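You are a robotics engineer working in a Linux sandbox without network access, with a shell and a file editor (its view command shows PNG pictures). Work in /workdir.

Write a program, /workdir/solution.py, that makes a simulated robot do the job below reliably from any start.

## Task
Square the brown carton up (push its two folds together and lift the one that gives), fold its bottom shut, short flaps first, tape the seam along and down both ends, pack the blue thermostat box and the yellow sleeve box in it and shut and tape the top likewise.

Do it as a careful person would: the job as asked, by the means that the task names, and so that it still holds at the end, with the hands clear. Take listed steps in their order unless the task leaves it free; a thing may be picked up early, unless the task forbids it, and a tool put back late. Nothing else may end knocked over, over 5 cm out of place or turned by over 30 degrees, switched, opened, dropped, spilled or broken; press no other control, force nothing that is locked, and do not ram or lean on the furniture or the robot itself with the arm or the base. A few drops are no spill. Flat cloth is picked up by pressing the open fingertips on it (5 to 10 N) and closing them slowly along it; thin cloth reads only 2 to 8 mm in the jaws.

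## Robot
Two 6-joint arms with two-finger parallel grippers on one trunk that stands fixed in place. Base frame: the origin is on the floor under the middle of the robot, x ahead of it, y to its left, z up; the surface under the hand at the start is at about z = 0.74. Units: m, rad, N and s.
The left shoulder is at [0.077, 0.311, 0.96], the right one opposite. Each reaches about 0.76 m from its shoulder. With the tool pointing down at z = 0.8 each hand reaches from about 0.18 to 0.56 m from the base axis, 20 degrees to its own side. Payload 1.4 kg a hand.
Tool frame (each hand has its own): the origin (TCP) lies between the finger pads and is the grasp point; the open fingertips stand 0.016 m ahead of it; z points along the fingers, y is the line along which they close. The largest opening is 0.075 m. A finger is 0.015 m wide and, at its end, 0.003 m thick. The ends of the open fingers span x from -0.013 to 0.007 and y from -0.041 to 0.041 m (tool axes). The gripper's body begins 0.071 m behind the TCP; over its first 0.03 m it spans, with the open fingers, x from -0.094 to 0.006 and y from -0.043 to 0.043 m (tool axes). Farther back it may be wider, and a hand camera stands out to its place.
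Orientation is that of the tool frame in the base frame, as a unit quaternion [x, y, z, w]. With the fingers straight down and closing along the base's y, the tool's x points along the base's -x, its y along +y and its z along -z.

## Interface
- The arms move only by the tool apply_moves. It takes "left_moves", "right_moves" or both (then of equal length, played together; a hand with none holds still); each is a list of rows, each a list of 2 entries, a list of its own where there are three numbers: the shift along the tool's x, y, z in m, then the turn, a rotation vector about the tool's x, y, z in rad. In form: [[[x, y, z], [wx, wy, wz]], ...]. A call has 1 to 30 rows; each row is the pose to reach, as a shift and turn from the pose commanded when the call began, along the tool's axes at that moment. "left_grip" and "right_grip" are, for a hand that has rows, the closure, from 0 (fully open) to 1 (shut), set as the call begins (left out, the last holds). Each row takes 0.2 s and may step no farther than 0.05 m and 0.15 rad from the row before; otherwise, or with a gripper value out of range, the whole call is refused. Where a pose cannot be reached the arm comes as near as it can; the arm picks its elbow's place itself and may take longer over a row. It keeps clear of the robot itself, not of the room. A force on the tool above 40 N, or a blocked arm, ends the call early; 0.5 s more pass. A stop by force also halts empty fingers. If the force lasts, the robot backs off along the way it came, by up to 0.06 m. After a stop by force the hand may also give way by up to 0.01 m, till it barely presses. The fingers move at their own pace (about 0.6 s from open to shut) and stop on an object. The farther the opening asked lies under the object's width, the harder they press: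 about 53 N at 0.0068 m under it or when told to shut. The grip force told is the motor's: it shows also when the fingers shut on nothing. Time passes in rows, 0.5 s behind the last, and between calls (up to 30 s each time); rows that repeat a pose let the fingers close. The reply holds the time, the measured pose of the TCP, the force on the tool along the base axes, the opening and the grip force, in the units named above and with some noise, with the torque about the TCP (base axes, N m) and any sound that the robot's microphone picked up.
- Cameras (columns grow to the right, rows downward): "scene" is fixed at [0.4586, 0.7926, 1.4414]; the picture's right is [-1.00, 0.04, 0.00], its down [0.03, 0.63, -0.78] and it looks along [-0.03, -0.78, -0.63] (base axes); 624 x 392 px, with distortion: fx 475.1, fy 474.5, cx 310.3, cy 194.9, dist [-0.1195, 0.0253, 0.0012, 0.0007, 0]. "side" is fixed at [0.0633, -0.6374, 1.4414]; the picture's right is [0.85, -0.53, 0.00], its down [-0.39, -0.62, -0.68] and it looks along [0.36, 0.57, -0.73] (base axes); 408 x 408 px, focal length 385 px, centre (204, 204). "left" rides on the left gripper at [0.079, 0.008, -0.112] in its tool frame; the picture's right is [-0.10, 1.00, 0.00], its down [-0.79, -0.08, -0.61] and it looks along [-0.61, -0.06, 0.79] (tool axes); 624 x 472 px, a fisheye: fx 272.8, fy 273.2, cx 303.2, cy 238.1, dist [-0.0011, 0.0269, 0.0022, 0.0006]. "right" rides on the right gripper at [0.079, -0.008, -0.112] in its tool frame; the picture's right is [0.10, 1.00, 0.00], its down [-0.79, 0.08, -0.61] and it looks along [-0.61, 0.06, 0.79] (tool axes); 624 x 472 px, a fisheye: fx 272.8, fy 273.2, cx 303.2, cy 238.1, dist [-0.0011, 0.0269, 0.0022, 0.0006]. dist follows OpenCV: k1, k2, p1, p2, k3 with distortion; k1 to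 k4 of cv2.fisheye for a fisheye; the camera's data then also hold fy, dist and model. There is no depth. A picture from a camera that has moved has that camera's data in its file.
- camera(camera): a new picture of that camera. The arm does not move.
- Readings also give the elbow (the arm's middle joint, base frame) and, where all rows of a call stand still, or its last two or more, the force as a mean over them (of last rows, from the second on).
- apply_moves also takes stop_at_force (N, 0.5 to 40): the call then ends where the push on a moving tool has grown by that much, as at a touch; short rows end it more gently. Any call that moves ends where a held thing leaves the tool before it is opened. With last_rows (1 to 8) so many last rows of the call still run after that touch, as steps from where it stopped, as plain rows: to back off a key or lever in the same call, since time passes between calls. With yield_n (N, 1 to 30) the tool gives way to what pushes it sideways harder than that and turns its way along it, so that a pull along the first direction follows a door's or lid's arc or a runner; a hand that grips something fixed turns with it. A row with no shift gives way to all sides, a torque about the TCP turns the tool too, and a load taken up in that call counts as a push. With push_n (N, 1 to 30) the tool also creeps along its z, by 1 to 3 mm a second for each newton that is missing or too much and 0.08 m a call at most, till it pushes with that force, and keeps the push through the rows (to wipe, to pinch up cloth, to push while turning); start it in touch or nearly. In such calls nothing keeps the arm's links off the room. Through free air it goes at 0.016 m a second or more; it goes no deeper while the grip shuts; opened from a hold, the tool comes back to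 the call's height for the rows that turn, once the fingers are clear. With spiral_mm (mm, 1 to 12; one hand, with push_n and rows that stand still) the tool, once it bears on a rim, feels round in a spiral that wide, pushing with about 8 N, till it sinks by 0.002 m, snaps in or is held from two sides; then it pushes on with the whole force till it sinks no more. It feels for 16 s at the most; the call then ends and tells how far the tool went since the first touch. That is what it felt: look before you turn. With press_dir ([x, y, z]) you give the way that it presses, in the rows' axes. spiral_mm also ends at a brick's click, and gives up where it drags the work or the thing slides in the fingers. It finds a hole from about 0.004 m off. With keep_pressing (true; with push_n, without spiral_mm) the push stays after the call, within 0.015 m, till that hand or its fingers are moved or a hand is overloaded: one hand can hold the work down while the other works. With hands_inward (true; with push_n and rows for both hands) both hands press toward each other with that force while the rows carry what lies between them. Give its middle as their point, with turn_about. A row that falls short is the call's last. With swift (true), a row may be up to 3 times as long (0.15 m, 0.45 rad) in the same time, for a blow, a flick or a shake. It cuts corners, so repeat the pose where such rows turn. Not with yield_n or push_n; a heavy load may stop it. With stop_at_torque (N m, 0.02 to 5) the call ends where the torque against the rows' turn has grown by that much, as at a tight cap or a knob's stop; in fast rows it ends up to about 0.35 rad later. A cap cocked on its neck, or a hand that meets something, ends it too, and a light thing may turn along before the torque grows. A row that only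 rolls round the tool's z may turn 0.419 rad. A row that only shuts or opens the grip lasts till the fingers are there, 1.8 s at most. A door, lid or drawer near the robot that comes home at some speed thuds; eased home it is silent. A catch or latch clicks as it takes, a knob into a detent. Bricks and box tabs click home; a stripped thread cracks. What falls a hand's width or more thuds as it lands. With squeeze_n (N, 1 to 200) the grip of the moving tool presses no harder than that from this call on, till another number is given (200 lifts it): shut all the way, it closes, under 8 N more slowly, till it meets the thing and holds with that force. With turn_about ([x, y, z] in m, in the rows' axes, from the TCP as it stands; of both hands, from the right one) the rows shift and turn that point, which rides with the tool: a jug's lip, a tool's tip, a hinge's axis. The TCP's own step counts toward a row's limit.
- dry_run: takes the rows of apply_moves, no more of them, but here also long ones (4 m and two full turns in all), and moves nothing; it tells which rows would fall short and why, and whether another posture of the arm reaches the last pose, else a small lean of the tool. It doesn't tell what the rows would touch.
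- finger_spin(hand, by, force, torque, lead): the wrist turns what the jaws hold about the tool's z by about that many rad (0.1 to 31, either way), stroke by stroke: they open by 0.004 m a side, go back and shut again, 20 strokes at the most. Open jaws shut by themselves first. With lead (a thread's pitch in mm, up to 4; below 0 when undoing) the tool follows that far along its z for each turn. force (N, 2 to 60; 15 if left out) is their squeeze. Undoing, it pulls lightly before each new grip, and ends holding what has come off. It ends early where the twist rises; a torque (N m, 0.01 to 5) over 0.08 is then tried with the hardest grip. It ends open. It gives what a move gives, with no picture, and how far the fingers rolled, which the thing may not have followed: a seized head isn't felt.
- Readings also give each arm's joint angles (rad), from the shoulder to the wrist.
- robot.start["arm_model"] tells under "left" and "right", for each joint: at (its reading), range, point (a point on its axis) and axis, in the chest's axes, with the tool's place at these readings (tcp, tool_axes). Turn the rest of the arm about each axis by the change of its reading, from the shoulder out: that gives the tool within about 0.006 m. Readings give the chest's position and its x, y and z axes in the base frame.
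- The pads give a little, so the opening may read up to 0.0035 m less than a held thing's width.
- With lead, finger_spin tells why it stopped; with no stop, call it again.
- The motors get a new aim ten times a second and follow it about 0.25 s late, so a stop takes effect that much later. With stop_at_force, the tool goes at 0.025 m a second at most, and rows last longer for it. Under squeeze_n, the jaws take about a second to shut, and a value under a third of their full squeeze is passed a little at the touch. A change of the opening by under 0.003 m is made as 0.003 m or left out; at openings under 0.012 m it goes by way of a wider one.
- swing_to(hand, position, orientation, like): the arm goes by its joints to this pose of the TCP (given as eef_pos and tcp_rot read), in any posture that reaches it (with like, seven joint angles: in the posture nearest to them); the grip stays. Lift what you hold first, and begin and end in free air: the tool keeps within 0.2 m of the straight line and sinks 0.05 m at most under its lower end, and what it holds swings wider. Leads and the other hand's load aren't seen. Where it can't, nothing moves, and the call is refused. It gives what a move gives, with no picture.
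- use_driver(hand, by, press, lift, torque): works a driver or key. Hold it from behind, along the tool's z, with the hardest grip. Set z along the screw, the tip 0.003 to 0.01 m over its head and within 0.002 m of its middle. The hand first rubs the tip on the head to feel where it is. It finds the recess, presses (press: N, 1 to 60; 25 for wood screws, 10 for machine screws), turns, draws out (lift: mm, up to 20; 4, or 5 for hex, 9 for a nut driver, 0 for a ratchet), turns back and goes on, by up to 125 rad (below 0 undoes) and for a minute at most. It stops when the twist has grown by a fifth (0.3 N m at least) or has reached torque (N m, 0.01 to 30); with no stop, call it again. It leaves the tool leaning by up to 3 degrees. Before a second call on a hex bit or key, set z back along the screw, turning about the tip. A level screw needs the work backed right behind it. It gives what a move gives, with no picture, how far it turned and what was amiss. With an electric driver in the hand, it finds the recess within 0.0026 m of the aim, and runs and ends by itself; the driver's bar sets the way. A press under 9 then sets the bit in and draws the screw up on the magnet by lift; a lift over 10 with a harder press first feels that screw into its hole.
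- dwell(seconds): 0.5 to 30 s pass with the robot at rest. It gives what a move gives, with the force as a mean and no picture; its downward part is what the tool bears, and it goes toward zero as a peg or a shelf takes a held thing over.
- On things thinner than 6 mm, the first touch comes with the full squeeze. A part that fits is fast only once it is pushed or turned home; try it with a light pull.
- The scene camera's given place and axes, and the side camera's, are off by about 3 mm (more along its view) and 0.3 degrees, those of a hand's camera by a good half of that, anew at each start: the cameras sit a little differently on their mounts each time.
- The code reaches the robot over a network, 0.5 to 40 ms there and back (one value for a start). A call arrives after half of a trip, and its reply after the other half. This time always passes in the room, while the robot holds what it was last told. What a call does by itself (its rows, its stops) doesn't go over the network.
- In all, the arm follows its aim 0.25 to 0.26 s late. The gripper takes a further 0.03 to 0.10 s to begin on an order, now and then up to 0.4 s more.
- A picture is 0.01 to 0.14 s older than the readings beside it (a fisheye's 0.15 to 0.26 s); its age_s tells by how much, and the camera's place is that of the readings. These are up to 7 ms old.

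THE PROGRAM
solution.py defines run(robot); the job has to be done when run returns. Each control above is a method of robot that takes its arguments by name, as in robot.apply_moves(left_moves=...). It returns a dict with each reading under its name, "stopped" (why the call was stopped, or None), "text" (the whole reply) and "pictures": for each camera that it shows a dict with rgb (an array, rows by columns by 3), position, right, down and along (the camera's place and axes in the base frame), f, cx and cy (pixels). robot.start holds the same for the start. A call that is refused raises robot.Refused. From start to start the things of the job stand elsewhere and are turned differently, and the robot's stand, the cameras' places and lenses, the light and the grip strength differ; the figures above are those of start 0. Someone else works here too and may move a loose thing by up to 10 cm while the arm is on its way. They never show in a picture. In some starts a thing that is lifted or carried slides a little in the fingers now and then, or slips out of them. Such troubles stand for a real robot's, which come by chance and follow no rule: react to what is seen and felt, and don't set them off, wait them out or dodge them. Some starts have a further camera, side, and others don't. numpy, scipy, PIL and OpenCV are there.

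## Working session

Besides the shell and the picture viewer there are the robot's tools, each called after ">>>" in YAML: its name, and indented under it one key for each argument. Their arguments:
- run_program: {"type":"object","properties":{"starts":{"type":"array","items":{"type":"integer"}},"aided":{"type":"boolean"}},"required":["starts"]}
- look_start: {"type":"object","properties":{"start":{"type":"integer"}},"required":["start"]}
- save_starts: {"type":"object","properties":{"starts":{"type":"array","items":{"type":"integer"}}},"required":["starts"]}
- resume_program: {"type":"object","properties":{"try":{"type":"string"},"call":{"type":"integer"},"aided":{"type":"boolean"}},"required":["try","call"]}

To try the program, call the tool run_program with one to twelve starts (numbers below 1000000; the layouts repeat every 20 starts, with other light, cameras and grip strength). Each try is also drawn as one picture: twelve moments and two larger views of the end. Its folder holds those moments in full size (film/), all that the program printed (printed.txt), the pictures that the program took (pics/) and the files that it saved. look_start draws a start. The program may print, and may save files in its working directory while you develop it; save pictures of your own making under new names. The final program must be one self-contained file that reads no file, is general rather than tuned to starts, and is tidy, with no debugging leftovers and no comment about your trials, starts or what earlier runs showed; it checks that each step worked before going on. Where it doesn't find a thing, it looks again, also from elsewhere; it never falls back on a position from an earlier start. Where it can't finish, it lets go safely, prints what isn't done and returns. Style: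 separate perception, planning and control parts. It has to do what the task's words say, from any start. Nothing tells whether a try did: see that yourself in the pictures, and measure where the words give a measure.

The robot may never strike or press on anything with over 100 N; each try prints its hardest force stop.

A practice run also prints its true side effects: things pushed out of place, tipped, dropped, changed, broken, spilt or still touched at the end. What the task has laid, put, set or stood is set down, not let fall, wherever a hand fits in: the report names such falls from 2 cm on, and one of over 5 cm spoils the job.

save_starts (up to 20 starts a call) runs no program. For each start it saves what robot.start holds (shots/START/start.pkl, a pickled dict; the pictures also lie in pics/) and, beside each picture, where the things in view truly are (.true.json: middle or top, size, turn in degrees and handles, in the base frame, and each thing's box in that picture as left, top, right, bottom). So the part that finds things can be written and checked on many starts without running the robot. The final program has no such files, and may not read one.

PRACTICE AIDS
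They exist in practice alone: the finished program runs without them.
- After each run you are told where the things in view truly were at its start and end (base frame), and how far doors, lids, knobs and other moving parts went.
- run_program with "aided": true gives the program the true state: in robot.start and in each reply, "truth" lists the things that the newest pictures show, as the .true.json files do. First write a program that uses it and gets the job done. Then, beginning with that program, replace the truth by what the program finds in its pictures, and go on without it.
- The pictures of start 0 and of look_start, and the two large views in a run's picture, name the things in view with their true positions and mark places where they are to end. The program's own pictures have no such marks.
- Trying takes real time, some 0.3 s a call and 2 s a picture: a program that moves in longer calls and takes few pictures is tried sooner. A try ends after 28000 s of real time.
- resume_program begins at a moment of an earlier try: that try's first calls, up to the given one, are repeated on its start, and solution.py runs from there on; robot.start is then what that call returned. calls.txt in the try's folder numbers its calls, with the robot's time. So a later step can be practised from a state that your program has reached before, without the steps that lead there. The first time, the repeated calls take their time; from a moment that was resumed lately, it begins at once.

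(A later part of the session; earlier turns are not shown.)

>>> run_program:
  starts: [6009,6013,6030,6031,6034,6035,6037,6038]
  aided: true

```text
start 6009: the program ran to its end; ended at 956 s after 542 calls; force stops 0; side effects: none; picture: runs/131_start6009/film.png
truly, at the start (base frame, m): brown carton middle [0.445, -0.155, 0.742], turned -90.0 degrees; blue thermostat box middle [0.429, 0.009, 0.76], turned -180.0 degrees; brown carton inside top [0.4, -0.155, 0.818], turned -90.0 degrees; yellow sleeve box middle [0.477, 0.167, 0.76], turned 83.0 degrees; brown carton left bottom flap middle [0.36, -0.125, 0.748], turned to 0.0 degrees (shut 90.0, open 0.0); brown carton front bottom flap middle [0.356, -0.155, 0.742], turned to 0.0 degrees (shut 90.0, open 0.0); brown carton left wall middle [0.445, -0.125, 0.748], turned to 2.0 degrees (shut 90.0, open 0.0); brown carton back bottom flap middle [0.356, -0.305, 0.751], turned to 0.0 degrees (shut 90.0, open 0.0); brown carton back wall middle [0.445, -0.305, 0.751], turned to 178.0 degrees (shut 90.0, open 0.0); brown carton right bottom flap middle [0.36, -0.335, 0.744], turned to -0.0 degrees (shut 90.0, open 0.0); brown carton left top flap middle [0.53, -0.125, 0.748], turned to 0.0 degrees (shut 90.0, open 0.0); brown carton front top flap middle [0.534, -0.155, 0.742], turned to 0.0 degrees (shut 90.0, open 0.0); brown carton right wall middle [0.445, -0.335, 0.744], turned to 2.0 degrees (shut 90.0, open 0.0); brown carton back top flap middle [0.534, -0.305, 0.751], turned to 0.0 degrees (shut 90.0, open 0.0); brown carton right top flap middle [0.53, -0.335, 0.744], turned to -0.0 degrees (shut 90.0, open 0.0)
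truly, at the end (base frame, m): brown carton middle [0.448, -0.058, 0.792], turned -53.0 degrees; red tape gun middle [0.485, -0.593, 0.769], turned 10.0 degrees; brown carton right top flap middle [0.428, -0.159, 0.839], turned to 89.7 degrees (shut 90.0, open 0.0); brown carton back wall middle [0.325, -0.15, 0.792], turned to 90.4 degrees (shut 90.0, open 0.0); brown carton back top flap middle [0.356, -0.128, 0.843], turned to 90.0 degrees (shut 90.0, open 0.0); brown carton right wall middle [0.451, -0.19, 0.792], turned to 89.6 degrees (shut 90.0, open 0.0); brown carton back bottom flap middle [0.356, -0.128, 0.742], turned to 90.0 degrees (shut 90.0, open 0.0); brown carton front top flap middle [0.418, -0.081, 0.843], turned to 90.0 degrees (shut 90.0, open 0.0)
truly, parts that move: brown carton left bottom flap turns from 90 (shut) to 0 (open) degrees: 0 at the start, 0 to 102.7 on the way, 89.7 at the end; brown carton front bottom flap turns from 90 (shut) to 0 (open) degrees: 0 at the start, 0 to 90.3 on the way, 90 at the end; brown carton left wall turns from 90 (shut) to 0 (open) degrees: 2 at the start, 2 to 132.7 on the way, 89.6 at the end; brown carton back bottom flap turns from 90 (shut) to 0 (open) degrees: 0 at the start, -20.5 to 90.3 on the way, 90 at the end; brown carton back wall turns from 90 (shut) to 0 (open) degrees: 178 at the start, 47.3 to 178 on the way, 90.4 at the end; brown carton right bottom flap turns from 90 (shut) to 0 (open) degrees: -0 at the start, -0 to 98.3 on the way, 89.7 at the end; brown carton left top flap turns from 90 (shut) to 0 (open) degrees: 0 at the start, 0 to 98 on the way, 89.7 at the end; brown carton front top flap turns from 90 (shut) to 0 (open) degrees: 0 at the start, -23.1 to 90 on the way, 90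 at the end
Trying again: injected slip.
Trying again: a move stopped: out of reach.
Trying again: injected slip.

start 6013: the program ran to its end; ended at 953 s after 547 calls; force stops 0; side effects: none; picture: runs/131_start6013/film.png
truly, at the start (base frame, m): brown carton middle [0.288, -0.223, 0.742], turned -65.0 degrees; blue thermostat box middle [0.458, -0.011, 0.76], turned -38.0 degrees; brown carton inside top [0.248, -0.242, 0.818], turned -65.0 degrees; yellow sleeve box middle [0.304, 0.138, 0.76], turned -156.0 degrees; brown carton left wall middle [0.275, -0.195, 0.748], turned to 2.0 degrees (shut 90.0, open 0.0); brown carton left bottom flap middle [0.199, -0.232, 0.748], turned to 0.0 degrees (shut 90.0, open 0.0); brown carton front bottom flap middle [0.208, -0.261, 0.742], turned to 0.0 degrees (shut 90.0, open 0.0); brown carton back wall middle [0.353, -0.358, 0.751], turned to 178.0 degrees (shut 90.0, open 0.0); brown carton left top flap middle [0.352, -0.159, 0.748], turned to 0.0 degrees (shut 90.0, open 0.0); brown carton front top flap middle [0.369, -0.184, 0.742], turned to 0.0 degrees (shut 90.0, open 0.0); brown carton back bottom flap middle [0.273, -0.396, 0.751], turned to 0.0 degrees (shut 90.0, open 0.0); brown carton back top flap middle [0.433, -0.32, 0.751], turned to 0.0 degrees (shut 90.0, open 0.0); leaflet middle [0.685, -0.221, 0.873], turned -91.0 degrees; red tape gun middle [0.463, -0.631, 0.769], turned 15.0 degrees
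truly, at the end (base frame, m): brown carton middle [0.459, -0.058, 0.792], turned -57.0 degrees; red tape gun middle [0.464, -0.628, 0.769], turned 15.0 degrees; brown carton right top flap middle [0.432, -0.157, 0.839], turned to 90.0 degrees (shut 90.0, open 0.0); brown carton back wall middle [0.33, -0.141, 0.792], turned to 90.4 degrees (shut 90.0, open 0.0); brown carton right wall middle [0.452, -0.189, 0.792], turned to 89.6 degrees (shut 90.0, open 0.0); brown carton back top flap middle [0.362, -0.12, 0.843], turned to 90.3 degrees (shut 90.0, open 0.0); brown carton back bottom flap middle [0.362, -0.12, 0.742], turned to 90.0 degrees (shut 90.0, open 0.0)
truly, parts that move: brown carton left wall turns from 90 (shut) to 0 (open) degrees: 2 at the start, 2 to 132.9 on the way, 89.6 at the end; brown carton left bottom flap turns from 90 (shut) to 0 (open) degrees: 0 at the start, 0 to 104 on the way, 89.7 at the end; brown carton front bottom flap turns from 90 (shut) to 0 (open) degrees: 0 at the start, -1.5 to 90.3 on the way, 90 at the end; brown carton back wall turns from 90 (shut) to 0 (open) degrees: 178 at the start, 47.1 to 178 on the way, 90.4 at the end; brown carton left top flap turns from 90 (shut) to 0 (open) degrees: 0 at the start, 0 to 98.5 on the way, 90 at the end; brown carton front top flap turns from 90 (shut) to 0 (open) degrees: 0 at the start, -0.6 to 90.3 on the way, 90.3 at the end; brown carton back bottom flap turns from 90 (shut) to 0 (open) degrees: 0 at the start, -21.3 to 90.3 on the way, 90 at the end; brown carton back top flap turns from 90 (shut) to 0 (open) degrees: 0 at the start, -0.2 to 90.3 on the way, 90.3 at the end
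Trying again: injected slip.
Trying again: injected slip.

start 6030: the program ran to its end; ended at 1104 s after 647 calls; force stops 0; side effects: none; picture: runs/131_start6030/film.png
truly, at the start (base frame, m): brown carton middle [0.343, -0.192, 0.742], turned -74.0 degrees; blue thermostat box middle [0.449, 0.044, 0.76], turned -178.0 degrees; brown carton inside top [0.3, -0.204, 0.818], turned -74.0 degrees; yellow sleeve box middle [0.391, 0.171, 0.76], turned 54.0 degrees; brown carton left wall middle [0.335, -0.163, 0.748], turned to 2.0 degrees (shut 90.0, open 0.0); brown carton left bottom flap middle [0.253, -0.186, 0.748], turned to 0.0 degrees (shut 90.0, open 0.0); brown carton front bottom flap middle [0.257, -0.216, 0.742], turned to 0.0 degrees (shut 90.0, open 0.0); brown carton left top flap middle [0.417, -0.14, 0.748], turned to 0.0 degrees (shut 90.0, open 0.0); brown carton front top flap middle [0.428, -0.168, 0.742], turned to 0.0 degrees (shut 90.0, open 0.0); brown carton back wall middle [0.383, -0.337, 0.751], turned to 178.0 degrees (shut 90.0, open 0.0); brown carton back bottom flap middle [0.298, -0.36, 0.751], turned to 0.0 degrees (shut 90.0, open 0.0); brown carton back top flap middle [0.469, -0.313, 0.751], turned to 0.0 degrees (shut 90.0, open 0.0); red tape gun middle [0.386, -0.523, 0.769], turned 19.0 degrees; leaflet middle [0.71, -0.196, 0.873], turned -93.0 degrees
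truly, at the end (base frame, m): brown carton middle [0.332, -0.146, 0.866], turned -50.0 degrees; blue thermostat box middle [0.497, 0.205, 0.76], turned -179.0 degrees; brown carton inside top [0.39, -0.096, 0.911], turned -50.0 degrees; yellow sleeve box middle [0.336, 0.204, 0.76], turned 1.0 degrees; red tape gun middle [0.399, -0.13, 0.964], turned -167.0 degrees; brown carton front bottom flap middle [0.361, -0.121, 0.917], turned to 90.3 degrees (shut 90.0, open 0.0); brown carton right bottom flap middle [0.435, -0.149, 0.913], turned to 90.0 degrees (shut 90.0, open 0.0); brown carton right wall middle [0.46, -0.178, 0.866], turned to 89.6 degrees (shut 90.0, open 0.0); brown carton front top flap middle [0.333, -0.145, 0.778], turned to 2.4 degrees (shut 90.0, open 0.0); brown carton right top flap middle [0.459, -0.178, 0.782], turned to 0.1 degrees (shut 90.0, open 0.0); brown carton back bottom flap middle [0.421, -0.072, 0.917], turned to 90.3 degrees (shut 90.0, open 0.0); brown carton left bottom flap middle [0.347, -0.044, 0.913], turned to 90.0 degrees (shut 90.0, open 0.0)
truly, parts that move: brown carton left wall turns from 90 (shut) to 0 (open) degrees: 2 at the start, 2 to 131 on the way, 89.6 at the end; brown carton left bottom flap turns from 90 (shut) to 0 (open) degrees: 0 at the start, 0 to 100.9 on the way, 90 at the end; brown carton front bottom flap turns from 90 (shut) to 0 (open) degrees: 0 at the start, -1.5 to 90.4 on the way, 90.3 at the end; brown carton left top flap turns from 90 (shut) to 0 (open) degrees: 0 at the start, 0 to 0.1 on the way, 0.1 at the end; brown carton front top flap turns from 90 (shut) to 0 (open) degrees: 0 at the start, -0.4 to 4.4 on the way, 2.4 at the end; brown carton back wall turns from 90 (shut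) to 0 (open) degrees: 178 at the start, 49 to 178 on the way, 90.4 at the end; brown carton back bottom flap turns from 90 (shut) to 0 (open) degrees: 0 at the start, -22.1 to 90.5 on the way, 90.3 at the end; brown carton back top flap turns from 90 (shut) to 0 (open) degrees: 0 at the start, 0 to 5.1 on the way, 1.2 at the end
Trying again: injected slip.
Trying again: the tape gun is not to be seen.
Trying again: the tape gun is not to be seen.
Trying again: the tape gun is not to be seen.
Trying again: the tape gun is not to be seen.
Trying again: the tape gun is not to be seen.
Trying again: the tape gun is not to be seen.
failed in tape_seam Trouble('the tape gun is not to be seen')

start 6031: the program ran to its end; ended at 1678 s after 973 calls; force stops 2, the hardest at 43 N; side effects: none; picture: runs/131_start6031/film.png
truly, at the start (base frame, m): brown carton middle [0.465, -0.143, 0.742], turned -101.0 degrees; blue thermostat box middle [0.558, 0.046, 0.76], turned -148.0 degrees; brown carton inside top [0.422, -0.134, 0.818], turned -101.0 degrees; yellow sleeve box middle [0.498, 0.218, 0.76], turned 41.0 degrees; red tape gun middle [0.434, -0.591, 0.769], turned 10.0 degrees; brown carton right bottom flap middle [0.348, -0.303, 0.744], turned to -0.0 degrees (shut 90.0, open 0.0); brown carton right wall middle [0.431, -0.32, 0.744], turned to 2.0 degrees (shut 90.0, open 0.0); brown carton back bottom flap middle [0.35, -0.273, 0.751], turned to 0.0 degrees (shut 90.0, open 0.0); brown carton back wall middle [0.437, -0.29, 0.751], turned to 178.0 degrees (shut 90.0, open 0.0); brown carton back top flap middle [0.524, -0.307, 0.751], turned to 0.0 degrees (shut 90.0, open 0.0)
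truly, at the end (base frame, m): brown carton middle [0.323, 0.092, 0.792], turned -9.0 degrees; brown carton inside top [0.311, 0.016, 0.748], turned -9.0 degrees; red tape gun middle [0.43, -0.595, 0.769], turned 11.0 degrees; brown carton front top flap middle [0.317, 0.054, 0.843], turned to 90.3 degrees (shut 90.0, open 0.0)
truly, parts that move: brown carton right bottom flap turns from 90 (shut) to 0 (open) degrees: -0 at the start, -0 to 98.6 on the way, 89.7 at the end; brown carton right wall turns from 90 (shut) to 0 (open) degrees: 2 at the start, 2 to 132.9 on the way, 89.7 at the end; brown carton back bottom flap turns from 90 (shut) to 0 (open) degrees: 0 at the start, -24.2 to 90.3 on the way, 90 at the end; brown carton back wall turns from 90 (shut) to 0 (open) degrees: 178 at the start, 47.1 to 178 on the way, 90.3 at the end; brown carton back top flap turns from 90 (shut) to 0 (open) degrees: 0 at the start, -0.6 to 90.3 on the way, 90.3 at the end; brown carton front bottom flap turns from 90 (shut) to 0 (open) degrees: 0 at the start, 0 to 90.3 on the way, 90 at the end; brown carton left wall turns from 90 (shut) to 0 (open) degrees: 2 at the start, 2 to 132.9 on the way, 89.7 at the end; brown carton front top flap turns from 90 (shut) to 0 (open) degrees: 0 at the start, -20.3 to 90.3 on the way, 90.3 at the end
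Trying again: injected slip.
Trying again: the arms have no room to take the blue thermostat box.
Trying again: a move stopped: stopped in row 5 (left hand): the held thing left the tool; the commanded pose is now the measured one.
Trying again: injected slip.
Trying again: a move stopped: stopped in row 26 (right hand): the arm was blocked (forearm on the robot's body); the commanded pose is now the measured one.
Trying again: a move stops again and again.
Trying again: a move stopped: stopped in row 2 (right hand): the arm was blocked (forearm on the robot's body); the commanded pose is now the measured one.
Trying again: a move stopped: stopped in row 24 (right hand): the held thing left the tool; the commanded pose is now the measured one.
Trying again: a pose is out of the left arm's reach.
Trying again: a move stopped: stopped in row 20 (left hand): the force on the tool passed its limit at 43 N (the readings are from after the stop); the commanded pose is now the measured one.
failed in tape_seam Trouble("a pose is out of the left arm's reach")

start 6034: the program ran to its end; ended at 899 s after 522 calls; force stops 0; side effects: none; picture: runs/131_start6034/film.png
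truly, at the start (base frame, m): brown carton middle [0.445, -0.255, 0.742], turned -90.0 degrees; blue thermostat box middle [0.468, -0.081, 0.76], turned -20.0 degrees; brown carton inside top [0.4, -0.255, 0.818], turned -90.0 degrees; yellow sleeve box middle [0.517, 0.081, 0.76], turned -88.0 degrees; brown carton left bottom flap middle [0.36, -0.225, 0.748], turned to 0.0 degrees (shut 90.0, open 0.0); brown carton front bottom flap middle [0.356, -0.255, 0.742], turned to 0.0 degrees (shut 90.0, open 0.0); brown carton left wall middle [0.445, -0.225, 0.748], turned to 2.0 degrees (shut 90.0, open 0.0); brown carton back bottom flap middle [0.356, -0.405, 0.751], turned to 0.0 degrees (shut 90.0, open 0.0); brown carton right bottom flap middle [0.36, -0.435, 0.744], turned to -0.0 degrees (shut 90.0, open 0.0); brown carton back wall middle [0.445, -0.405, 0.751], turned to 178.0 degrees (shut 90.0, open 0.0); brown carton left top flap middle [0.53, -0.225, 0.748], turned to 0.0 degrees (shut 90.0, open 0.0); brown carton front top flap middle [0.534, -0.255, 0.742], turned to 0.0 degrees (shut 90.0, open 0.0); brown carton right wall middle [0.445, -0.435, 0.744], turned to 2.0 degrees (shut 90.0, open 0.0); brown carton back top flap middle [0.534, -0.405, 0.751], turned to 0.0 degrees (shut 90.0, open 0.0)
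truly, at the end (base frame, m): brown carton middle [0.452, -0.059, 0.792], turned -54.0 degrees; brown carton right top flap middle [0.431, -0.16, 0.839], turned to 90.0 degrees (shut 90.0, open 0.0); brown carton back wall middle [0.329, -0.151, 0.792], turned to 90.4 degrees (shut 90.0, open 0.0); red tape gun middle [0.474, -0.686, 0.769], turned 5.0 degrees; brown carton back top flap middle [0.359, -0.128, 0.843], turned to 90.3 degrees (shut 90.0, open 0.0); brown carton right wall middle [0.454, -0.191, 0.792], turned to 89.6 degrees (shut 90.0, open 0.0); brown carton back bottom flap middle [0.359, -0.128, 0.742], turned to 90.0 degrees (shut 90.0, open 0.0); brown carton front top flap middle [0.421, -0.081, 0.843], turned to 90.3 degrees (shut 90.0, open 0.0)
truly, parts that move: brown carton left bottom flap turns from 90 (shut) to 0 (open) degrees: 0 at the start, 0 to 103.5 on the way, 89.7 at the end; brown carton front bottom flap turns from 90 (shut) to 0 (open) degrees: 0 at the start, -1.5 to 90.3 on the way, 90 at the end; brown carton left wall turns from 90 (shut) to 0 (open) degrees: 2 at the start, 2 to 132.1 on the way, 89.6 at the end; brown carton back bottom flap turns from 90 (shut) to 0 (open) degrees: 0 at the start, -21.8 to 90.3 on the way, 90 at the end; brown carton right bottom flap turns from 90 (shut) to 0 (open) degrees: -0 at the start, -0 to 98.6 on the way, 89.7 at the end; brown carton back wall turns from 90 (shut) to 0 (open) degrees: 178 at the start, 47.9 to 178 on the way, 90.4 at the end; brown carton left top flap turns from 90 (shut) to 0 (open) degrees: 0 at the start, 0 to 98 on the way, 90 at the end; brown carton front top flap turns from 90 (shut) to 0 (open) degrees: 0 at the start, -19.5 to 90.3 on the way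, 90.3 at the end
Trying again: injected slip.
Trying again: a move stopped: stopped in row 5 (left hand): the held thing left the tool; the commanded pose is now the measured one.
Trying again: injected slip.

start 6035: the program ran to its end; ended at 977 s after 564 calls; force stops 0; side effects: none; picture: runs/131_start6035/film.png
truly, at the start (base frame, m): brown carton middle [0.47, -0.241, 0.742], turned -89.0 degrees; blue thermostat box middle [0.514, -0.06, 0.76], turned 163.0 degrees; brown carton inside top [0.425, -0.242, 0.818], turned -89.0 degrees; yellow sleeve box middle [0.422, 0.086, 0.76], turned -17.0 degrees; brown carton front bottom flap middle [0.381, -0.242, 0.742], turned to 0.0 degrees (shut 90.0, open 0.0); brown carton left bottom flap middle [0.384, -0.212, 0.748], turned to 0.0 degrees (shut 90.0, open 0.0); brown carton back bottom flap middle [0.383, -0.392, 0.751], turned to 0.0 degrees (shut 90.0, open 0.0); brown carton left wall middle [0.469, -0.211, 0.748], turned to 2.0 degrees (shut 90.0, open 0.0); brown carton right bottom flap middle [0.388, -0.422, 0.744], turned to -0.0 degrees (shut 90.0, open 0.0); brown carton back wall middle [0.472, -0.391, 0.751], turned to 178.0 degrees (shut 90.0, open 0.0); brown carton right wall middle [0.473, -0.421, 0.744], turned to 2.0 degrees (shut 90.0, open 0.0); brown carton left top flap middle [0.554, -0.209, 0.748], turned to 0.0 degrees (shut 90.0, open 0.0); brown carton front top flap middle [0.559, -0.239, 0.742], turned to 0.0 degrees (shut 90.0, open 0.0); brown carton back top flap middle [0.561, -0.389, 0.751], turned to 0.0 degrees (shut 90.0, open 0.0); brown carton right top flap middle [0.558, -0.42, 0.744], turned to -0.0 degrees (shut 90.0, open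 0.0); leaflet middle [0.72, -0.27, 0.873], turned -94.0 degrees
truly, at the end (base frame, m): brown carton middle [0.479, -0.082, 0.792], turned -60.0 degrees; red tape gun middle [0.46, -0.591, 0.769], turned -2.0 degrees; brown carton right top flap middle [0.447, -0.181, 0.839], turned to 90.0 degrees (shut 90.0, open 0.0); brown carton back wall middle [0.346, -0.16, 0.792], turned to 90.4 degrees (shut 90.0, open 0.0); brown carton back top flap middle [0.379, -0.141, 0.843], turned to 90.3 degrees (shut 90.0, open 0.0); brown carton right wall middle [0.466, -0.214, 0.792], turned to 89.6 degrees (shut 90.0, open 0.0); brown carton back bottom flap middle [0.379, -0.141, 0.742], turned to 90.0 degrees (shut 90.0, open 0.0); brown carton front top flap middle [0.446, -0.101, 0.843], turned to 90.3 degrees (shut 90.0, open 0.0)
truly, parts that move: brown carton front bottom flap turns from 90 (shut) to 0 (open) degrees: 0 at the start, -1.5 to 90.3 on the way, 90 at the end; brown carton left bottom flap turns from 90 (shut) to 0 (open) degrees: 0 at the start, 0 to 103.9 on the way, 89.7 at the end; brown carton back bottom flap turns from 90 (shut) to 0 (open) degrees: 0 at the start, -22.8 to 90.3 on the way, 90 at the end; brown carton left wall turns from 90 (shut) to 0 (open) degrees: 2 at the start, 2 to 131.5 on the way, 89.6 at the end; brown carton right bottom flap turns from 90 (shut) to 0 (open) degrees: -0 at the start, -0 to 99.6 on the way, 89.7 at the end; brown carton back wall turns from 90 (shut) to 0 (open) degrees: 178 at the start, 48.5 to 178 on the way, 90.4 at the end; brown carton right wall turns from 90 (shut) to 0 (open) degrees: 2 at the start, 2 to 131.5 on the way, 89.6 at the end; brown carton left top flap turns from 90 (shut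) to 0 (open) degrees: 0 at the start, 0 to 98.2 on the way, 90 at the end
Trying again: injected slip.
Trying again: injected slip.

start 6037: the program ran to its end; ended at 918 s after 518 calls; force stops 0; side effects: none; picture: runs/131_start6037/film.png
truly, at the start (base frame, m): brown carton middle [0.445, -0.255, 0.742], turned -90.0 degrees; blue thermostat box middle [0.609, -0.119, 0.76], turned -86.0 degrees; brown carton inside top [0.4, -0.255, 0.818], turned -90.0 degrees; yellow sleeve box middle [0.482, 0.125, 0.76], turned -111.0 degrees; brown carton left bottom flap middle [0.36, -0.225, 0.748], turned to 0.0 degrees (shut 90.0, open 0.0); brown carton front bottom flap middle [0.356, -0.255, 0.742], turned to 0.0 degrees (shut 90.0, open 0.0); brown carton left wall middle [0.445, -0.225, 0.748], turned to 2.0 degrees (shut 90.0, open 0.0); brown carton back bottom flap middle [0.356, -0.405, 0.751], turned to 0.0 degrees (shut 90.0, open 0.0); brown carton back wall middle [0.445, -0.405, 0.751], turned to 178.0 degrees (shut 90.0, open 0.0); brown carton left top flap middle [0.53, -0.225, 0.748], turned to 0.0 degrees (shut 90.0, open 0.0); brown carton front top flap middle [0.534, -0.255, 0.742], turned to 0.0 degrees (shut 90.0, open 0.0); brown carton back top flap middle [0.534, -0.405, 0.751], turned to 0.0 degrees (shut 90.0, open 0.0)
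truly, at the end (base frame, m): brown carton middle [0.462, -0.057, 0.792], turned -58.0 degrees; brown carton right top flap middle [0.433, -0.156, 0.839], turned to 90.0 degrees (shut 90.0, open 0.0); red tape gun middle [0.482, -0.691, 0.769], turned 11.0 degrees; brown carton right wall middle [0.453, -0.189, 0.792], turned to 89.6 degrees (shut 90.0, open 0.0); brown carton back wall middle [0.331, -0.139, 0.792], turned to 90.4 degrees (shut 90.0, open 0.0); brown carton back top flap middle [0.364, -0.119, 0.843], turned to 90.3 degrees (shut 90.0, open 0.0); brown carton back bottom flap middle [0.364, -0.119, 0.742], turned to 90.0 degrees (shut 90.0, open 0.0)
truly, parts that move: brown carton left bottom flap turns from 90 (shut) to 0 (open) degrees: 0 at the start, 0 to 104.1 on the way, 89.7 at the end; brown carton front bottom flap turns from 90 (shut) to 0 (open) degrees: 0 at the start, -1.5 to 90.3 on the way, 90 at the end; brown carton left wall turns from 90 (shut) to 0 (open) degrees: 2 at the start, 2 to 131.2 on the way, 89.6 at the end; brown carton back bottom flap turns from 90 (shut) to 0 (open) degrees: 0 at the start, -21 to 90.3 on the way, 90 at the end; brown carton back wall turns from 90 (shut) to 0 (open) degrees: 178 at the start, 48.8 to 178 on the way, 90.4 at the end; brown carton left top flap turns from 90 (shut) to 0 (open) degrees: 0 at the start, -0.1 to 98 on the way, 90 at the end; brown carton front top flap turns from 90 (shut) to 0 (open) degrees: 0 at the start, -1.5 to 90.3 on the way, 90.3 at the end; brown carton back top flap turns from 90 (shut) to 0 (open) degrees: 0 at the start, 0 to 90.3 on the way, 90.3 at the end
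Trying again: injected slip.
Trying again: injected slip.

start 6038: the program ran to its end; ended at 847 s after 486 calls; force stops 0; side effects: none; picture: runs/131_start6038/film.png
truly, at the start (base frame, m): brown carton middle [0.295, -0.155, 0.742], turned -90.0 degrees; blue thermostat box middle [0.447, 0.05, 0.76], turned -2.0 degrees; brown carton inside top [0.25, -0.155, 0.818], turned -90.0 degrees; yellow sleeve box middle [0.309, 0.179, 0.76], turned -102.0 degrees; brown carton back wall middle [0.295, -0.305, 0.751], turned to 178.0 degrees (shut 90.0, open 0.0); brown carton back top flap middle [0.384, -0.305, 0.751], turned to 0.0 degrees (shut 90.0, open 0.0); brown carton left wall middle [0.295, -0.125, 0.748], turned to 2.0 degrees (shut 90.0, open 0.0); brown carton right wall middle [0.295, -0.335, 0.744], turned to 2.0 degrees (shut 90.0, open 0.0); brown carton front top flap middle [0.384, -0.155, 0.742], turned to 0.0 degrees (shut 90.0, open 0.0); brown carton back bottom flap middle [0.206, -0.305, 0.751], turned to 0.0 degrees (shut 90.0, open 0.0); brown carton right top flap middle [0.38, -0.335, 0.744], turned to -0.0 degrees (shut 90.0, open 0.0); brown carton left top flap middle [0.38, -0.125, 0.748], turned to 0.0 degrees (shut 90.0, open 0.0); brown carton front bottom flap middle [0.206, -0.155, 0.742], turned to 0.0 degrees (shut 90.0, open 0.0); brown carton right bottom flap middle [0.21, -0.335, 0.744], turned to -0.0 degrees (shut 90.0, open 0.0); brown carton left bottom flap middle [0.21, -0.125, 0.748], turned to 0.0 degrees (shut 90.0, open 0.0); leaflet middle [0.669, -0.25, 0.873], turned -90.0 degrees
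truly, at the end (base frame, m): brown carton middle [0.45, -0.088, 0.792], turned -58.0 degrees; red tape gun middle [0.337, -0.594, 0.769], turned 10.0 degrees; brown carton right top flap middle [0.422, -0.187, 0.839], turned to 90.1 degrees (shut 90.0, open 0.0); brown carton back top flap middle [0.353, -0.151, 0.843], turned to 90.3 degrees (shut 90.0, open 0.0); brown carton back wall middle [0.321, -0.171, 0.792], turned to 90.5 degrees (shut 90.0, open 0.0); brown carton right wall middle [0.443, -0.22, 0.792], turned to 89.5 degrees (shut 90.0, open 0.0); brown carton back bottom flap middle [0.353, -0.151, 0.742], turned to 90.0 degrees (shut 90.0, open 0.0); brown carton front top flap middle [0.418, -0.108, 0.843], turned to 90.4 degrees (shut 90.0, open 0.0); brown carton left top flap middle [0.349, -0.071, 0.839], turned to 90.1 degrees (shut 90.0, open 0.0)
truly, parts that move: brown carton back wall turns from 90 (shut) to 0 (open) degrees: 178 at the start, 48.2 to 178 on the way, 90.5 at the end; brown carton back top flap turns from 90 (shut) to 0 (open) degrees: 0 at the start, -1.8 to 90.3 on the way, 90.3 at the end; brown carton left wall turns from 90 (shut) to 0 (open) degrees: 2 at the start, 2 to 131.8 on the way, 89.5 at the end; brown carton right wall turns from 90 (shut) to 0 (open) degrees: 2 at the start, 2 to 131.8 on the way, 89.5 at the end; brown carton front top flap turns from 90 (shut) to 0 (open) degrees: 0 at the start, -19 to 90.5 on the way, 90.4 at the end; brown carton back bottom flap turns from 90 (shut) to 0 (open) degrees: 0 at the start, -32 to 90.1 on the way, 90 at the end; brown carton right top flap turns from 90 (shut) to 0 (open) degrees: -0 at the start, -0.1 to 96.7 on the way, 90.1 at the end; brown carton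 left top flap turns from 90 (shut) to 0 (open) degrees: 0 at the start, -0.2 to 98.3 on the way, 90.1 at the end
Trying again: a move stopped: stopped in row 12 (right hand): the held thing left the tool; the commanded pose is now the measured one.
Trying again: injected slip.
```

```bash
cd /workdir && grep -n "INJECT\|!! retry\|== step" runs/131_start6031/log.txt | cut -c1-170; echo; grep -n "INJECT\|!! retry" -A0 runs/131_start6030/log.txt | cut -c1-170 | head -4
```

```text
1:== step 0 survey at call 0 t=0 real=0
3:== step 1 calibrate at call 2 t=0 real=1
25:== step 2 find_things at call 33 t=61 real=53
32:== step 3 clear_the_table at call 39 t=70 real=65
66:== step 4 slide_into_place at call 70 t=132 real=130
79:== step 5 square_up at call 81 t=147 real=149
108:== step 6 stand_bottom_up at call 115 t=191 real=213
133:== step 7 crease_short_flaps at call 140 t=233 real=278
144:== step 8 fold_flaps at call 151 t=250 real=298
185:== step 9 tape_seam at call 190 t=321 real=402
217:!! INJECT gun right [ 0.493 -0.535  0.934]
220:!! retry injected slip
314:== step 10 turn_over at call 314 t=537 real=723
343:== step 11 pack at call 342 t=597 real=802
349:!! retry the arms have no room to take the blue thermostat box
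375:!! retry a move stopped: stopped in row 5 (left hand): the held thing left the tool; the commanded pose is now the measured one
454:== step 12 crease_short_flaps at call 441 t=752 real=979
465:== step 13 fold_flaps at call 452 t=769 real=1001
505:== step 14 tape_seam at call 490 t=838 real=1117
525:!! INJECT gun right [ 0.497 -0.276  1.053]
529:!! retry injected slip
639:!! retry a move stopped: stopped in row 26 (right hand): the arm was blocked (forearm on the robot's body); the commanded pose is now the measured one
770:!! retry a move stops again and again
883:!! retry a move stopped: stopped in row 2 (right hand): the arm was blocked (forearm on the robot's body); the commanded pose is now the measured one
917:!! retry a move stopped: stopped in row 24 (right hand): the held thing left the tool; the commanded pose is now the measured one
1047:!! retry a pose is out of the left arm's reach
1120:!! retry a move stopped: stopped in row 20 (left hand): the force on the tool passed its limit at 43 N (the readings are from after the stop); the commanded pose is 
1156:!! retry a pose is out of the left arm's reach

259:!! INJECT gun right [ 0.439 -0.127  1.162]
--
262:!! retry injected slip
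--
```

View /workdir/runs/131_start6031/film.png

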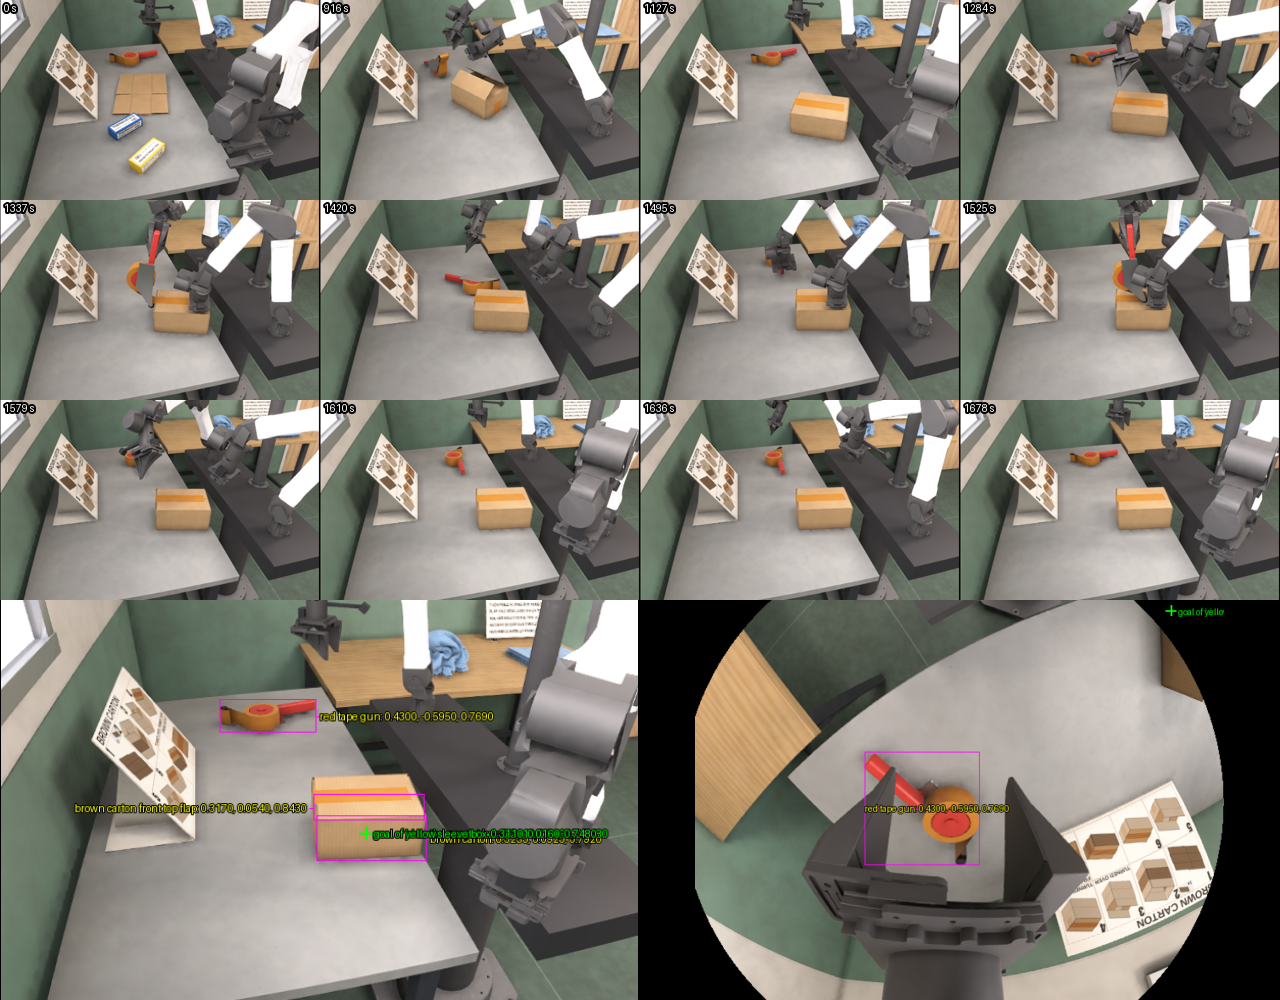

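```bash
cd /workdir && sed -n 600,775p runs/131_start6031/log.txt | grep -v "^choose\|^T " | cut -c1-175 | awk 'NR<52 || /styles|tape \[|roller|retry|TEXT|carton q/' | head -90
```

```text
styles 0.028 -163 -154
 [598] t=1018 l [ 0.313 -0.098  0.933] e[-6.  0. -6.] 0.6d F[-4.  4. -0.] w0.000
# [601] fit105 carton q=0.73 sc46/62 le22/33 ri17/21 x=0.336 y=0.067 yaw=62 sd3.3  f[ 2 -7  0] n[ 1 -5  0] l[ 2 -6  0] r[ 1 -6  0] | bbf=90 btf=42 fbf=90 ftf=50 ltf=87 lw=90 r
styles -0.022 -163 -134
 [602] t=1021 l [0.267 0.047 0.935] e[-7. -1. -5.] 0.8d F[ 4. -1.  1.] w0.000
# [605] fit106 carton q=0.77 sc48/58 le39/55 ri14/18 x=0.336 y=0.073 yaw=63 sd2.5  f[ 1 -1  0] n[ 2 -1  0] l[ 1 -2  0] r[2 0 0] | bbf=90 btf=42 fbf=90 ftf=50 ltf=87 lw=90 rbf=
styles -0.022 -163 -134
 [606] t=1026 l [0.259 0.054 0.854] e[ -3. -17.  24.] 9.0d F[-1. 13. 36.] w0.000
held [-0.016  0.002 -0.002]
# [609] fit107 carton q=0.99 sc49/49 le101/101 ri17/18 x=0.333 y=0.069 yaw=63 sd3.6  f[-1 -3  0] n[-2 -2  0] l[-1 -3  0] r[-2 -2  0] | bbf=90 btf=90 fbf=90 ftf=87 ltf=90 lw=90
 [610] t=1033 r [ 0.352 -0.647  0.832] e[-2. -0. -0.] 0.5d F[ 1. -3. -1.] w0.075
 [611] t=1034 r [ 0.351 -0.648  0.832] e[-2. -0. -0.] 0.3d F[ 2. -4. -1.] w0.075
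# [613] fit108 tape g q=0.94 sc10/10 ri75/80 x=0.415 y=-0.607 yaw=20 sd2.3 err [ 0. -2.  0.] yaw -0.2 tilt 0 handle [ 0. -2.  0.]
 [614] t=1038 r [ 0.357 -0.645  0.767] e[-4.  0.  2.] 0.3d F[-1.  0.  2.] w0.075
 [615] t=1041 r [ 0.358 -0.646  0.766] e[-3. -0.  1.] 0.3d F[-1. -0.  1.] w0.022
 [616] t=1042 r [ 0.358 -0.648  0.81 ] e[-12.  -4. -10.] 4.1d F[ 0. -3. -6.] w0.022
 [617] t=1049 r [ 0.549 -0.218  0.972] e[ -6.  -6. -14.] 3.1d F[ 1.  1. -4.] w0.022
 [618] t=1053 r [ 0.476 -0.003  1.076] e[ -5.  -4. -20.] 6.1d F[ 5.  2. -3.] w0.022
# [619] fit109 tape g q=0.96 ri47/49 x=0.059 y=-0.017 z=0.042 yaw=-1 pitch=-14 roll=180 sd1.5 err [-1. -3.  3.] yaw 4.9 tilt 89 handle [-2. -4.  2.]
 [620] t=1055 r [0.46  0.003 1.009] e[ -8.  -4. -20.] 5.4d F[ 2.  1. -1.] w0.022
   roller [   1. -148.  -48.] tilt [-0.6  0.2 -0.1] carton [ 3. -0. -0.]
 [622] t=1059 r [0.434 0.018 1.004] e[ 19. -14.  -6.] 8.3d F[ 8. -2. -2.] w0.022
   TEXT ['heard: rip']
   roller [  -1. -123.  -51.] tilt [-0.8  0.7 -0.3] carton [ 3. -0. -0.]
 [624] t=1061 r [0.434 0.018 1.047] e[ 19. -13.  -9.] 8.3d F[ 5. -3. -7.] w0.022
   TEXT ['heard: snap, rip, rip']
   roller [   0. -122.   -9.] tilt [-0.8  0.7 -0.3] carton [ 3. -0. -0.]
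 [626] t=1067 r [0.379 0.046 1.061] e[3. 0. 5.] 1.1d F[1. 1. 1.] w0.022
   TEXT ['heard: rip, rip, rip']
   roller [ 4.  4. 13.] tilt [ 0.8 -0.3  0. ] carton [ 3. -0. -0.]
 [628] t=1072 l [0.285 0.159 0.858] e[  8. -16.  27.] 11.4d F[ 0. -0. 15.] w0.000
 [629] t=1079 r [0.245 0.117 1.061] e[ 5.  1. 10.] 2.2d F[ 1. -2.  4.] w0.022
   TEXT ['heard: rip, rip']
 [630] t=1085 r [0.145 0.168 1.022] e[18. -7.  4.] 2.2d F[4. 5. 1.] w0.022
   TEXT ['the right forearm leant on something, up to 40 N', 'heard: rip, rip', 'hardest press of base, trunk or arm so far: 40 N', "stopped in row 26 (right hand): the arm wa
!! retry a move stopped: stopped in row 26 (right hand): the arm was blocked (forearm on the robot's body); the commanded pose is now the measured one
 [631] t=1086 l [0.291 0.145 0.893] e[  4. -11.  30.] 11.1d F[0. 0. 2.] w0.000
   TEXT ['the right forearm leant on something, up to 7 N', 'hardest press of base, trunk or arm so far: 40 N']
 [632] t=1087 r [0.146 0.167 1.025] e[ -3.  -2. -13.] 2.6d F[ 2.  1. -8.] w0.022
   TEXT ['the right forearm leant on something, up to 8 N', 'hardest press of base, trunk or arm so far: 40 N']
 [633] t=1088 r [0.145 0.167 1.056] e[ -4.  -1. -15.] 2.6d F[  4.  -2. -13.] w0.022
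   TEXT ['the right forearm leant on something, up to 10 N', 'hardest press of base, trunk or arm so far: 40 N']
 [634] t=1089 r [0.145 0.167 1.087] e[ -3.  -0. -15.] 2.6d F[ 4. -1. -6.] w0.022
   TEXT ['the right forearm leant on something, up to 15 N', 'hardest press of base, trunk or arm so far: 40 N']
 [635] t=1091 r [0.144 0.167 1.121] e[ -3.  -1. -14.] 2.7d F[ 3.  6. -2.] w0.022
   TEXT ['the right forearm leant on something, up to 15 N', 'heard: snap', 'hardest press of base, trunk or arm so far: 40 N']
 [636] t=1092 r [0.143 0.166 1.155] e[ -3.  -1. -14.] 2.6d F[ 2. -0. -9.] w0.022
   TEXT ['the right forearm leant on something, up to 13 N', 'hardest press of base, trunk or arm so far: 40 N']
 [637] t=1093 r [0.142 0.165 1.19 ] e[ -3.  -1. -13.] 2.7d F[ 1.  5. -4.] w0.022
   TEXT ['the right forearm leant on something, up to 9 N', 'hardest press of base, trunk or arm so far: 40 N']
 [638] t=1094 r [0.142 0.164 1.225] e[ -3.  -1. -12.] 2.5d F[ 2. -6. -9.] w0.022
   TEXT ['the right forearm leant on something, up to 9 N', 'hardest press of base, trunk or arm so far: 40 N']
   TEXT ['the right forearm leant on something, up to 7 N', 'hardest press of base, trunk or arm so far: 40 N']
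   TEXT ['hardest press of base, trunk or arm so far: 40 N']
   TEXT ['hardest press of base, trunk or arm so far: 40 N']
   TEXT ['hardest press of base, trunk or arm so far: 40 N']
   TEXT ['hardest press of base, trunk or arm so far: 40 N']
   TEXT ['hardest press of base, trunk or arm so far: 40 N']
   TEXT ['hardest press of base, trunk or arm so far: 40 N']
   TEXT ['hardest press of base, trunk or arm so far: 40 N']
   TEXT ['hardest press of base, trunk or arm so far: 40 N']
   TEXT ['hardest press of base, trunk or arm so far: 40 N']
   TEXT ['hardest press of base, trunk or arm so far: 40 N']
# [655] fit112 carton q=1.00 sc63/63 le26/26 ri3/3 x=0.331 y=0.065 yaw=64 sd3.5  f[-2  0  0] l[-3  0  0] | ftf=90 ltf=90 lw=90
   TEXT ['hardest press of base, trunk or arm so far: 40 N']
   TEXT ['hardest press of base, trunk or arm so far: 40 N']
   TEXT ['hardest press of base, trunk or arm so far: 40 N']
# [662] fit113 carton q=0.89 le42/49 ri69/84 sc63/63 si29/31 x=0.333 y=0.063 yaw=64 sd2.1  f[ 0 -2  0] n[-1 -1  0] l[-1 -2  0] r[-1 -1  0] | bbf=90 btf=90 ftf=90 ltf=90 lw=90 
tape [78. 69. 62. -0.  0. 44. 73. 72. 73. 74. 73. 73. 70. 69. 67. 65.  7.]
   TEXT ['hardest press of base, trunk or arm so far: 40 N']
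   TEXT ['hardest press of base, trunk or arm so far: 40 N']
# [668] fit114 carton q=0.91 le43/50 ri68/84 sc63/63 si29/31 le62/67 ri74/83 sc63/63 si15/15 x=0.334 y=0.063 yaw=64 sd1.3  f[ 0 -2  0] n[-1 -1  0] l[-1 -2  0] r[ 0 -1  0] | bb
tape [77. 69. 62. -0.  0. 41. 81. 77. 73. 74. 73. 73. 70. 69. 68. 65.  8.]
   TEXT ['hardest press of base, trunk or arm so far: 40 N']
styles -0.029 -163 -134
   TEXT ['hardest press of base, trunk or arm so far: 40 N']
# [678] fit117 carton q=0.94 sc58/58 le53/59 ri5/6 x=0.336 y=0.062 yaw=65 sd2.4  f[ 2 -2  0] n[ 2 -2  0] l[ 1 -3  0] r[ 2 -2  0] | btf=90 ftf=90 ltf=90 lw=90 rtf=90
styles -0.029 -163 -134
   TEXT ['hardest press of base, trunk or arm so far: 40 N']
# [682] fit118 carton q=0.90 sc50/50 le90/106 ri7/7 x=0.331 y=0.051 yaw=67 sd3.6  f[ 1 -3  0] n[ 0 -3  0] l[ 0 -3  0] r[ 0 -3  0] | btf=90 ftf=90 ltf=90 lw=90 rtf=90
   TEXT ['hardest press of base, trunk or arm so far: 40 N']
   TEXT ['hardest press of base, trunk or arm so far: 40 N']
   TEXT ['hardest press of base, trunk or arm so far: 40 N']
   TEXT ['hardest press of base, trunk or arm so far: 40 N']
   TEXT ['hardest press of base, trunk or arm so far: 40 N']
   TEXT ['hardest press of base, trunk or arm so far: 40 N']
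   TEXT ['hardest press of base, trunk or arm so far: 40 N']
   TEXT ['hardest press of base, trunk or arm so far: 40 N']
   roller [  -0. -145.  -47.] tilt [-0.9 -0.2  0.1] carton [ 3.  2. -0.]
   TEXT ['heard: rip', 'hardest press of base, trunk or arm so far: 40 N']
```

```bash
cd /workdir && cat src/i_flaps.py; grep -n "def shift" -A32 src/h_carton.py; sed -n '/^def plan_squeezing/,/^def creasing_ways/p' src/e_ways.py
```

```text
# ---------------------------------------------------------------------------------------------
# Steps: flaps
# ---------------------------------------------------------------------------------------------

def spread_long_flaps(cell):
    carton, ways = cell.approach("carton", plan_spreading)
    cell.expect(carton.but(near=0.0, far=0.0))
    cell.body.move(step=0.008, rest=2, **ways)
    tell('spread') #dev


def crease_short_flaps(cell):
    """Gives the short flaps a first bend. Once they lean inward, they keep the carton square. If
    they jam, a long flap leans into their way, which may be too slight to be seen."""
    body = cell.body
    bring_to_hand(cell)
    if cell.flaps_jammed:
        spread_long_flaps(cell)
    carton, ways = cell.approach("carton", plan_creasing)
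    if abs(carton.wall - 90) > 8:
        raise Trouble("the carton has not stayed square")
    cell.expect(carton.but(wall=90.0, left=48.0, right=48.0))
    cell.flaps_jammed = True
    body.move(step=0.009, rest=1, **{hand: way[:5] for hand, way in ways.items()})
    log('@@ crease lag', [round(body.lag(hand)[0], 4) for hand in HANDS]); tell('begun') #dev
    if sum(body.lag(hand)[0] for hand in HANDS) > 0.05:
        raise Trouble("the short flaps do not give")
    body.move(step=0.009, rest=2, **{hand: way[5:] for hand, way in ways.items()})
    carton = cell.look("carton")
    if min(carton.left, carton.right) < BENT:
        raise Trouble("the short flaps have not been creased")
    cell.flaps_jammed = False


def fold_short_flaps(cell):
    """Folds the short flaps and leaves the right hand lying across them."""
    carton, ways = cell.approach("carton", plan_short_flaps)
    cell.expect(carton.but(left=90.0, right=90.0))
    cell.engaged.add("right")
    cell.body.move(step=0.007, rest=2, **ways)
    tell('bar') #dev
    if cell.body.pose("right").p[2] > ways["right"][-1].p[2] + 0.02:
        raise Trouble("the short flaps have not gone down")
    cell.alternatives = []


def take_long_flap(cell, hand):
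    """Grips the hand's long flap. Returns the poses that crease it, and the hand's pitch."""
    _, (way, pitch) = cell.approach("carton", plan_long_flap, hand, grip=0)
    cell.body.move(step=0.01, **{hand: way[:2]})
    if not pinch_card(cell, hand):
        raise Trouble(f"the {LONG_FLAP[hand]} flap is not between the fingers")
    return way[2:], pitch


def bend_flap(cell, hand, way, rest=2, lag=8):
    """Rolls a hand with its flap. A flap that jams holds it back and pries the fingers apart."""
    cell.body.move(step=0.01, turn=5, rest=rest, **{hand: way})
    if not 0.0012 < cell.body.opening[hand] < 0.008 or cell.body.lag(hand)[1] > lag:
        raise Trouble(f"the {LONG_FLAP[hand]} flap has jammed or slipped out of the fingers")


def crease_long_flap(cell, hand, way):
    cell.expect(cell.things["carton"].but(**{LONG_FLAP[hand]: CREASED}))
    bend_flap(cell, hand, way[:-2], rest=4, lag=18)
    tell('down') #dev
    bend_flap(cell, hand, way[-2:], rest=0)
    cell.alternatives = []


def carry(cell, place, pitch):
    """Slides the carton to a place by its near flap, which the left hand holds."""
    carton = cell.things["carton"]
    start, end = (flap_grip(c, "left", CREASED, pitch) for c in (carton, carton.at(place)))
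    cell.expect(carton.at(place))
    cell.body.move(step=0.012, turn=3, rest=3, left=[start.raised(0.004), end.raised(0.004), end])


def fold_flaps(cell):
    """Folds the short flaps, creases the long ones over them, and brings the carton to where its
    seam can be taped."""
    body = cell.body
    bring_to_hand(cell)
    if cell.things["carton"].near < BENT:
        fold_short_flaps(cell)
    way, pitch = take_long_flap(cell, "left")
    bend_flap(cell, "left", way[:2])
    if "right" in cell.engaged:
        bar = body.pose("right")
        body.move(step=0.015, right=[bar.raised(0.02), bar.backed(0.12).raised(0.02)])
        cell.engaged.discard("right")
    crease_long_flap(cell, "left", way[2:])
    crease_long_flap(cell, "right", take_long_flap(cell, "right")[0])
    release_card(cell, "right")
    tell('far up') #dev
    cell.rest("right")
    carry(cell, taping_place(cell, pitch), pitch)
    release_card(cell, "left")
    tell('carried') #dev
    rim = cell.things["carton"].rim
    cell.go_to_view("right", rim.p, rim @ [-0.03, -0.27, 0.13])
    carton = cell.look("carton")
    if min(carton.near, carton.far) < BENT:
        raise Trouble("the long flaps have not been creased")
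209:def shift(cell, **place):
210-    """Slides the upright carton to a place, unless it is about there."""
211-    carton = cell.things["carton"]
212-    goal = drawn_back(cell, carton.but(**place))
213-    if goal.moved_from(carton) < 0.025:
214-        return
215-    if carton.far > BENT or possible(plan_shifting, cell, carton, goal):
216-        squeeze_along(cell, plan_shifting, goal)
217-    else:
218-        draw_into_place(cell, goal)
219-        release_card(cell, "right")
220-        cell.look("carton")
221-
222-
223-def bring_to_hand(cell):
224-    """Sees to it that the carton stands square, and where its flaps can be folded."""
225-    carton, place = cell.things["carton"], STANDING_PLACES[0]
226-    if carton.upright:
227-        shift(cell, **PACKING_PLACE)
228-    elif carton.near > BENT:
229-        shift(cell, x=place.x, y=place.y, yaw=place.yaw)
230-    elif abs(carton.wall - 90) > 8 or carton.moved_from(place) > 0.045:
231-        stand_bottom_up(cell)
232-
233-
234-def turn_over(cell):
235-    """Rolls the carton from its top flaps onto its side, and from there onto its taped bottom."""
236-    carton = cell.things["carton"]
237-    lying = drawn_back(cell, Carton(lying=True, under=90.0, x=0.43, y=-0.05))
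238-    upright = drawn_back(cell, Carton(under=90.0, x=0.42, y=-0.05))
239-    goal = drawn_back(cell, upright.but(**PACKING_PLACE))
240-    if carton.under < 45:
241-        carton = squeeze_along(cell, plan_rolling, lying, lying, [-0.04, 0, -0.009],
def plan_squeezing(cell, options):
    """Each hand picks its own from these lists of stages."""
    rooms = cell.rooms("carton")
    return from_first({hand: choose((squeezing_way(hand, stages) for stages in options),
                                    lambda way: ease(rooms, {hand: way}),
                                    "take the carton between them", 0.012) for hand in HANDS})


def plan_rolling(cell, carton, goal, landed, spot, goal_spot):
    """Takes the carton by a spot on the near side of its end walls, and rolls it a quarter turn
    away from the robot; its weight swings it the way that the hands turn. Then it is slid from
    where it has landed to its goal."""
    first, down, last = carton.pose @ spot, landed.pose @ goal_spot, goal.pose @ goal_spot
    corners = (carton.hull().corners() - first) @ carton.base.R
    radius = np.hypot(corners[:, 0].max(), corners[:, 2].min())
    ready = np.array([np.clip(first[0], 0.365, 0.39), down[1], first[2]])
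    high = np.array([down[0] - 0.42 * radius, down[1], TABLE + radius + 0.01])
    return plan_squeezing(cell, [
        [(first, carton.yaw, pitch), (ready, 0, 52 - spared), (high, 0, 20), (high, 0, spared - 12),
         ((high + down) / 2 + 0.005 * Z, 0, spared - 12), (down, 0, spared - 12),
         (last, goal.yaw, 5)]
        for spared in (0, 4, 8) for pitch in (52 - spared, 38, 24, 10)])


def plan_shifting(cell, carton, goal):
    return plan_squeezing(cell, [[(c.pose @ [0, 0, 0.015], c.yaw, pitch) for c in (carton, goal)]
                                 for pitch in (10, 24, -5, 38, 52)])


# ---------------------------------------------------------------------------------------------
# Planning: flaps
# ---------------------------------------------------------------------------------------------

LONG_FLAP = {"left": "near", "right": "far"}
BENT, CREASED = 25.0, 44.0
BAR_REACH = 0.056
BAR_TIP, BAR_HEEL = np.array([-0.004, 0, 0.016]), np.array([-0.09, 0, -0.052])


def creasing_ways(carton, pitch):
```

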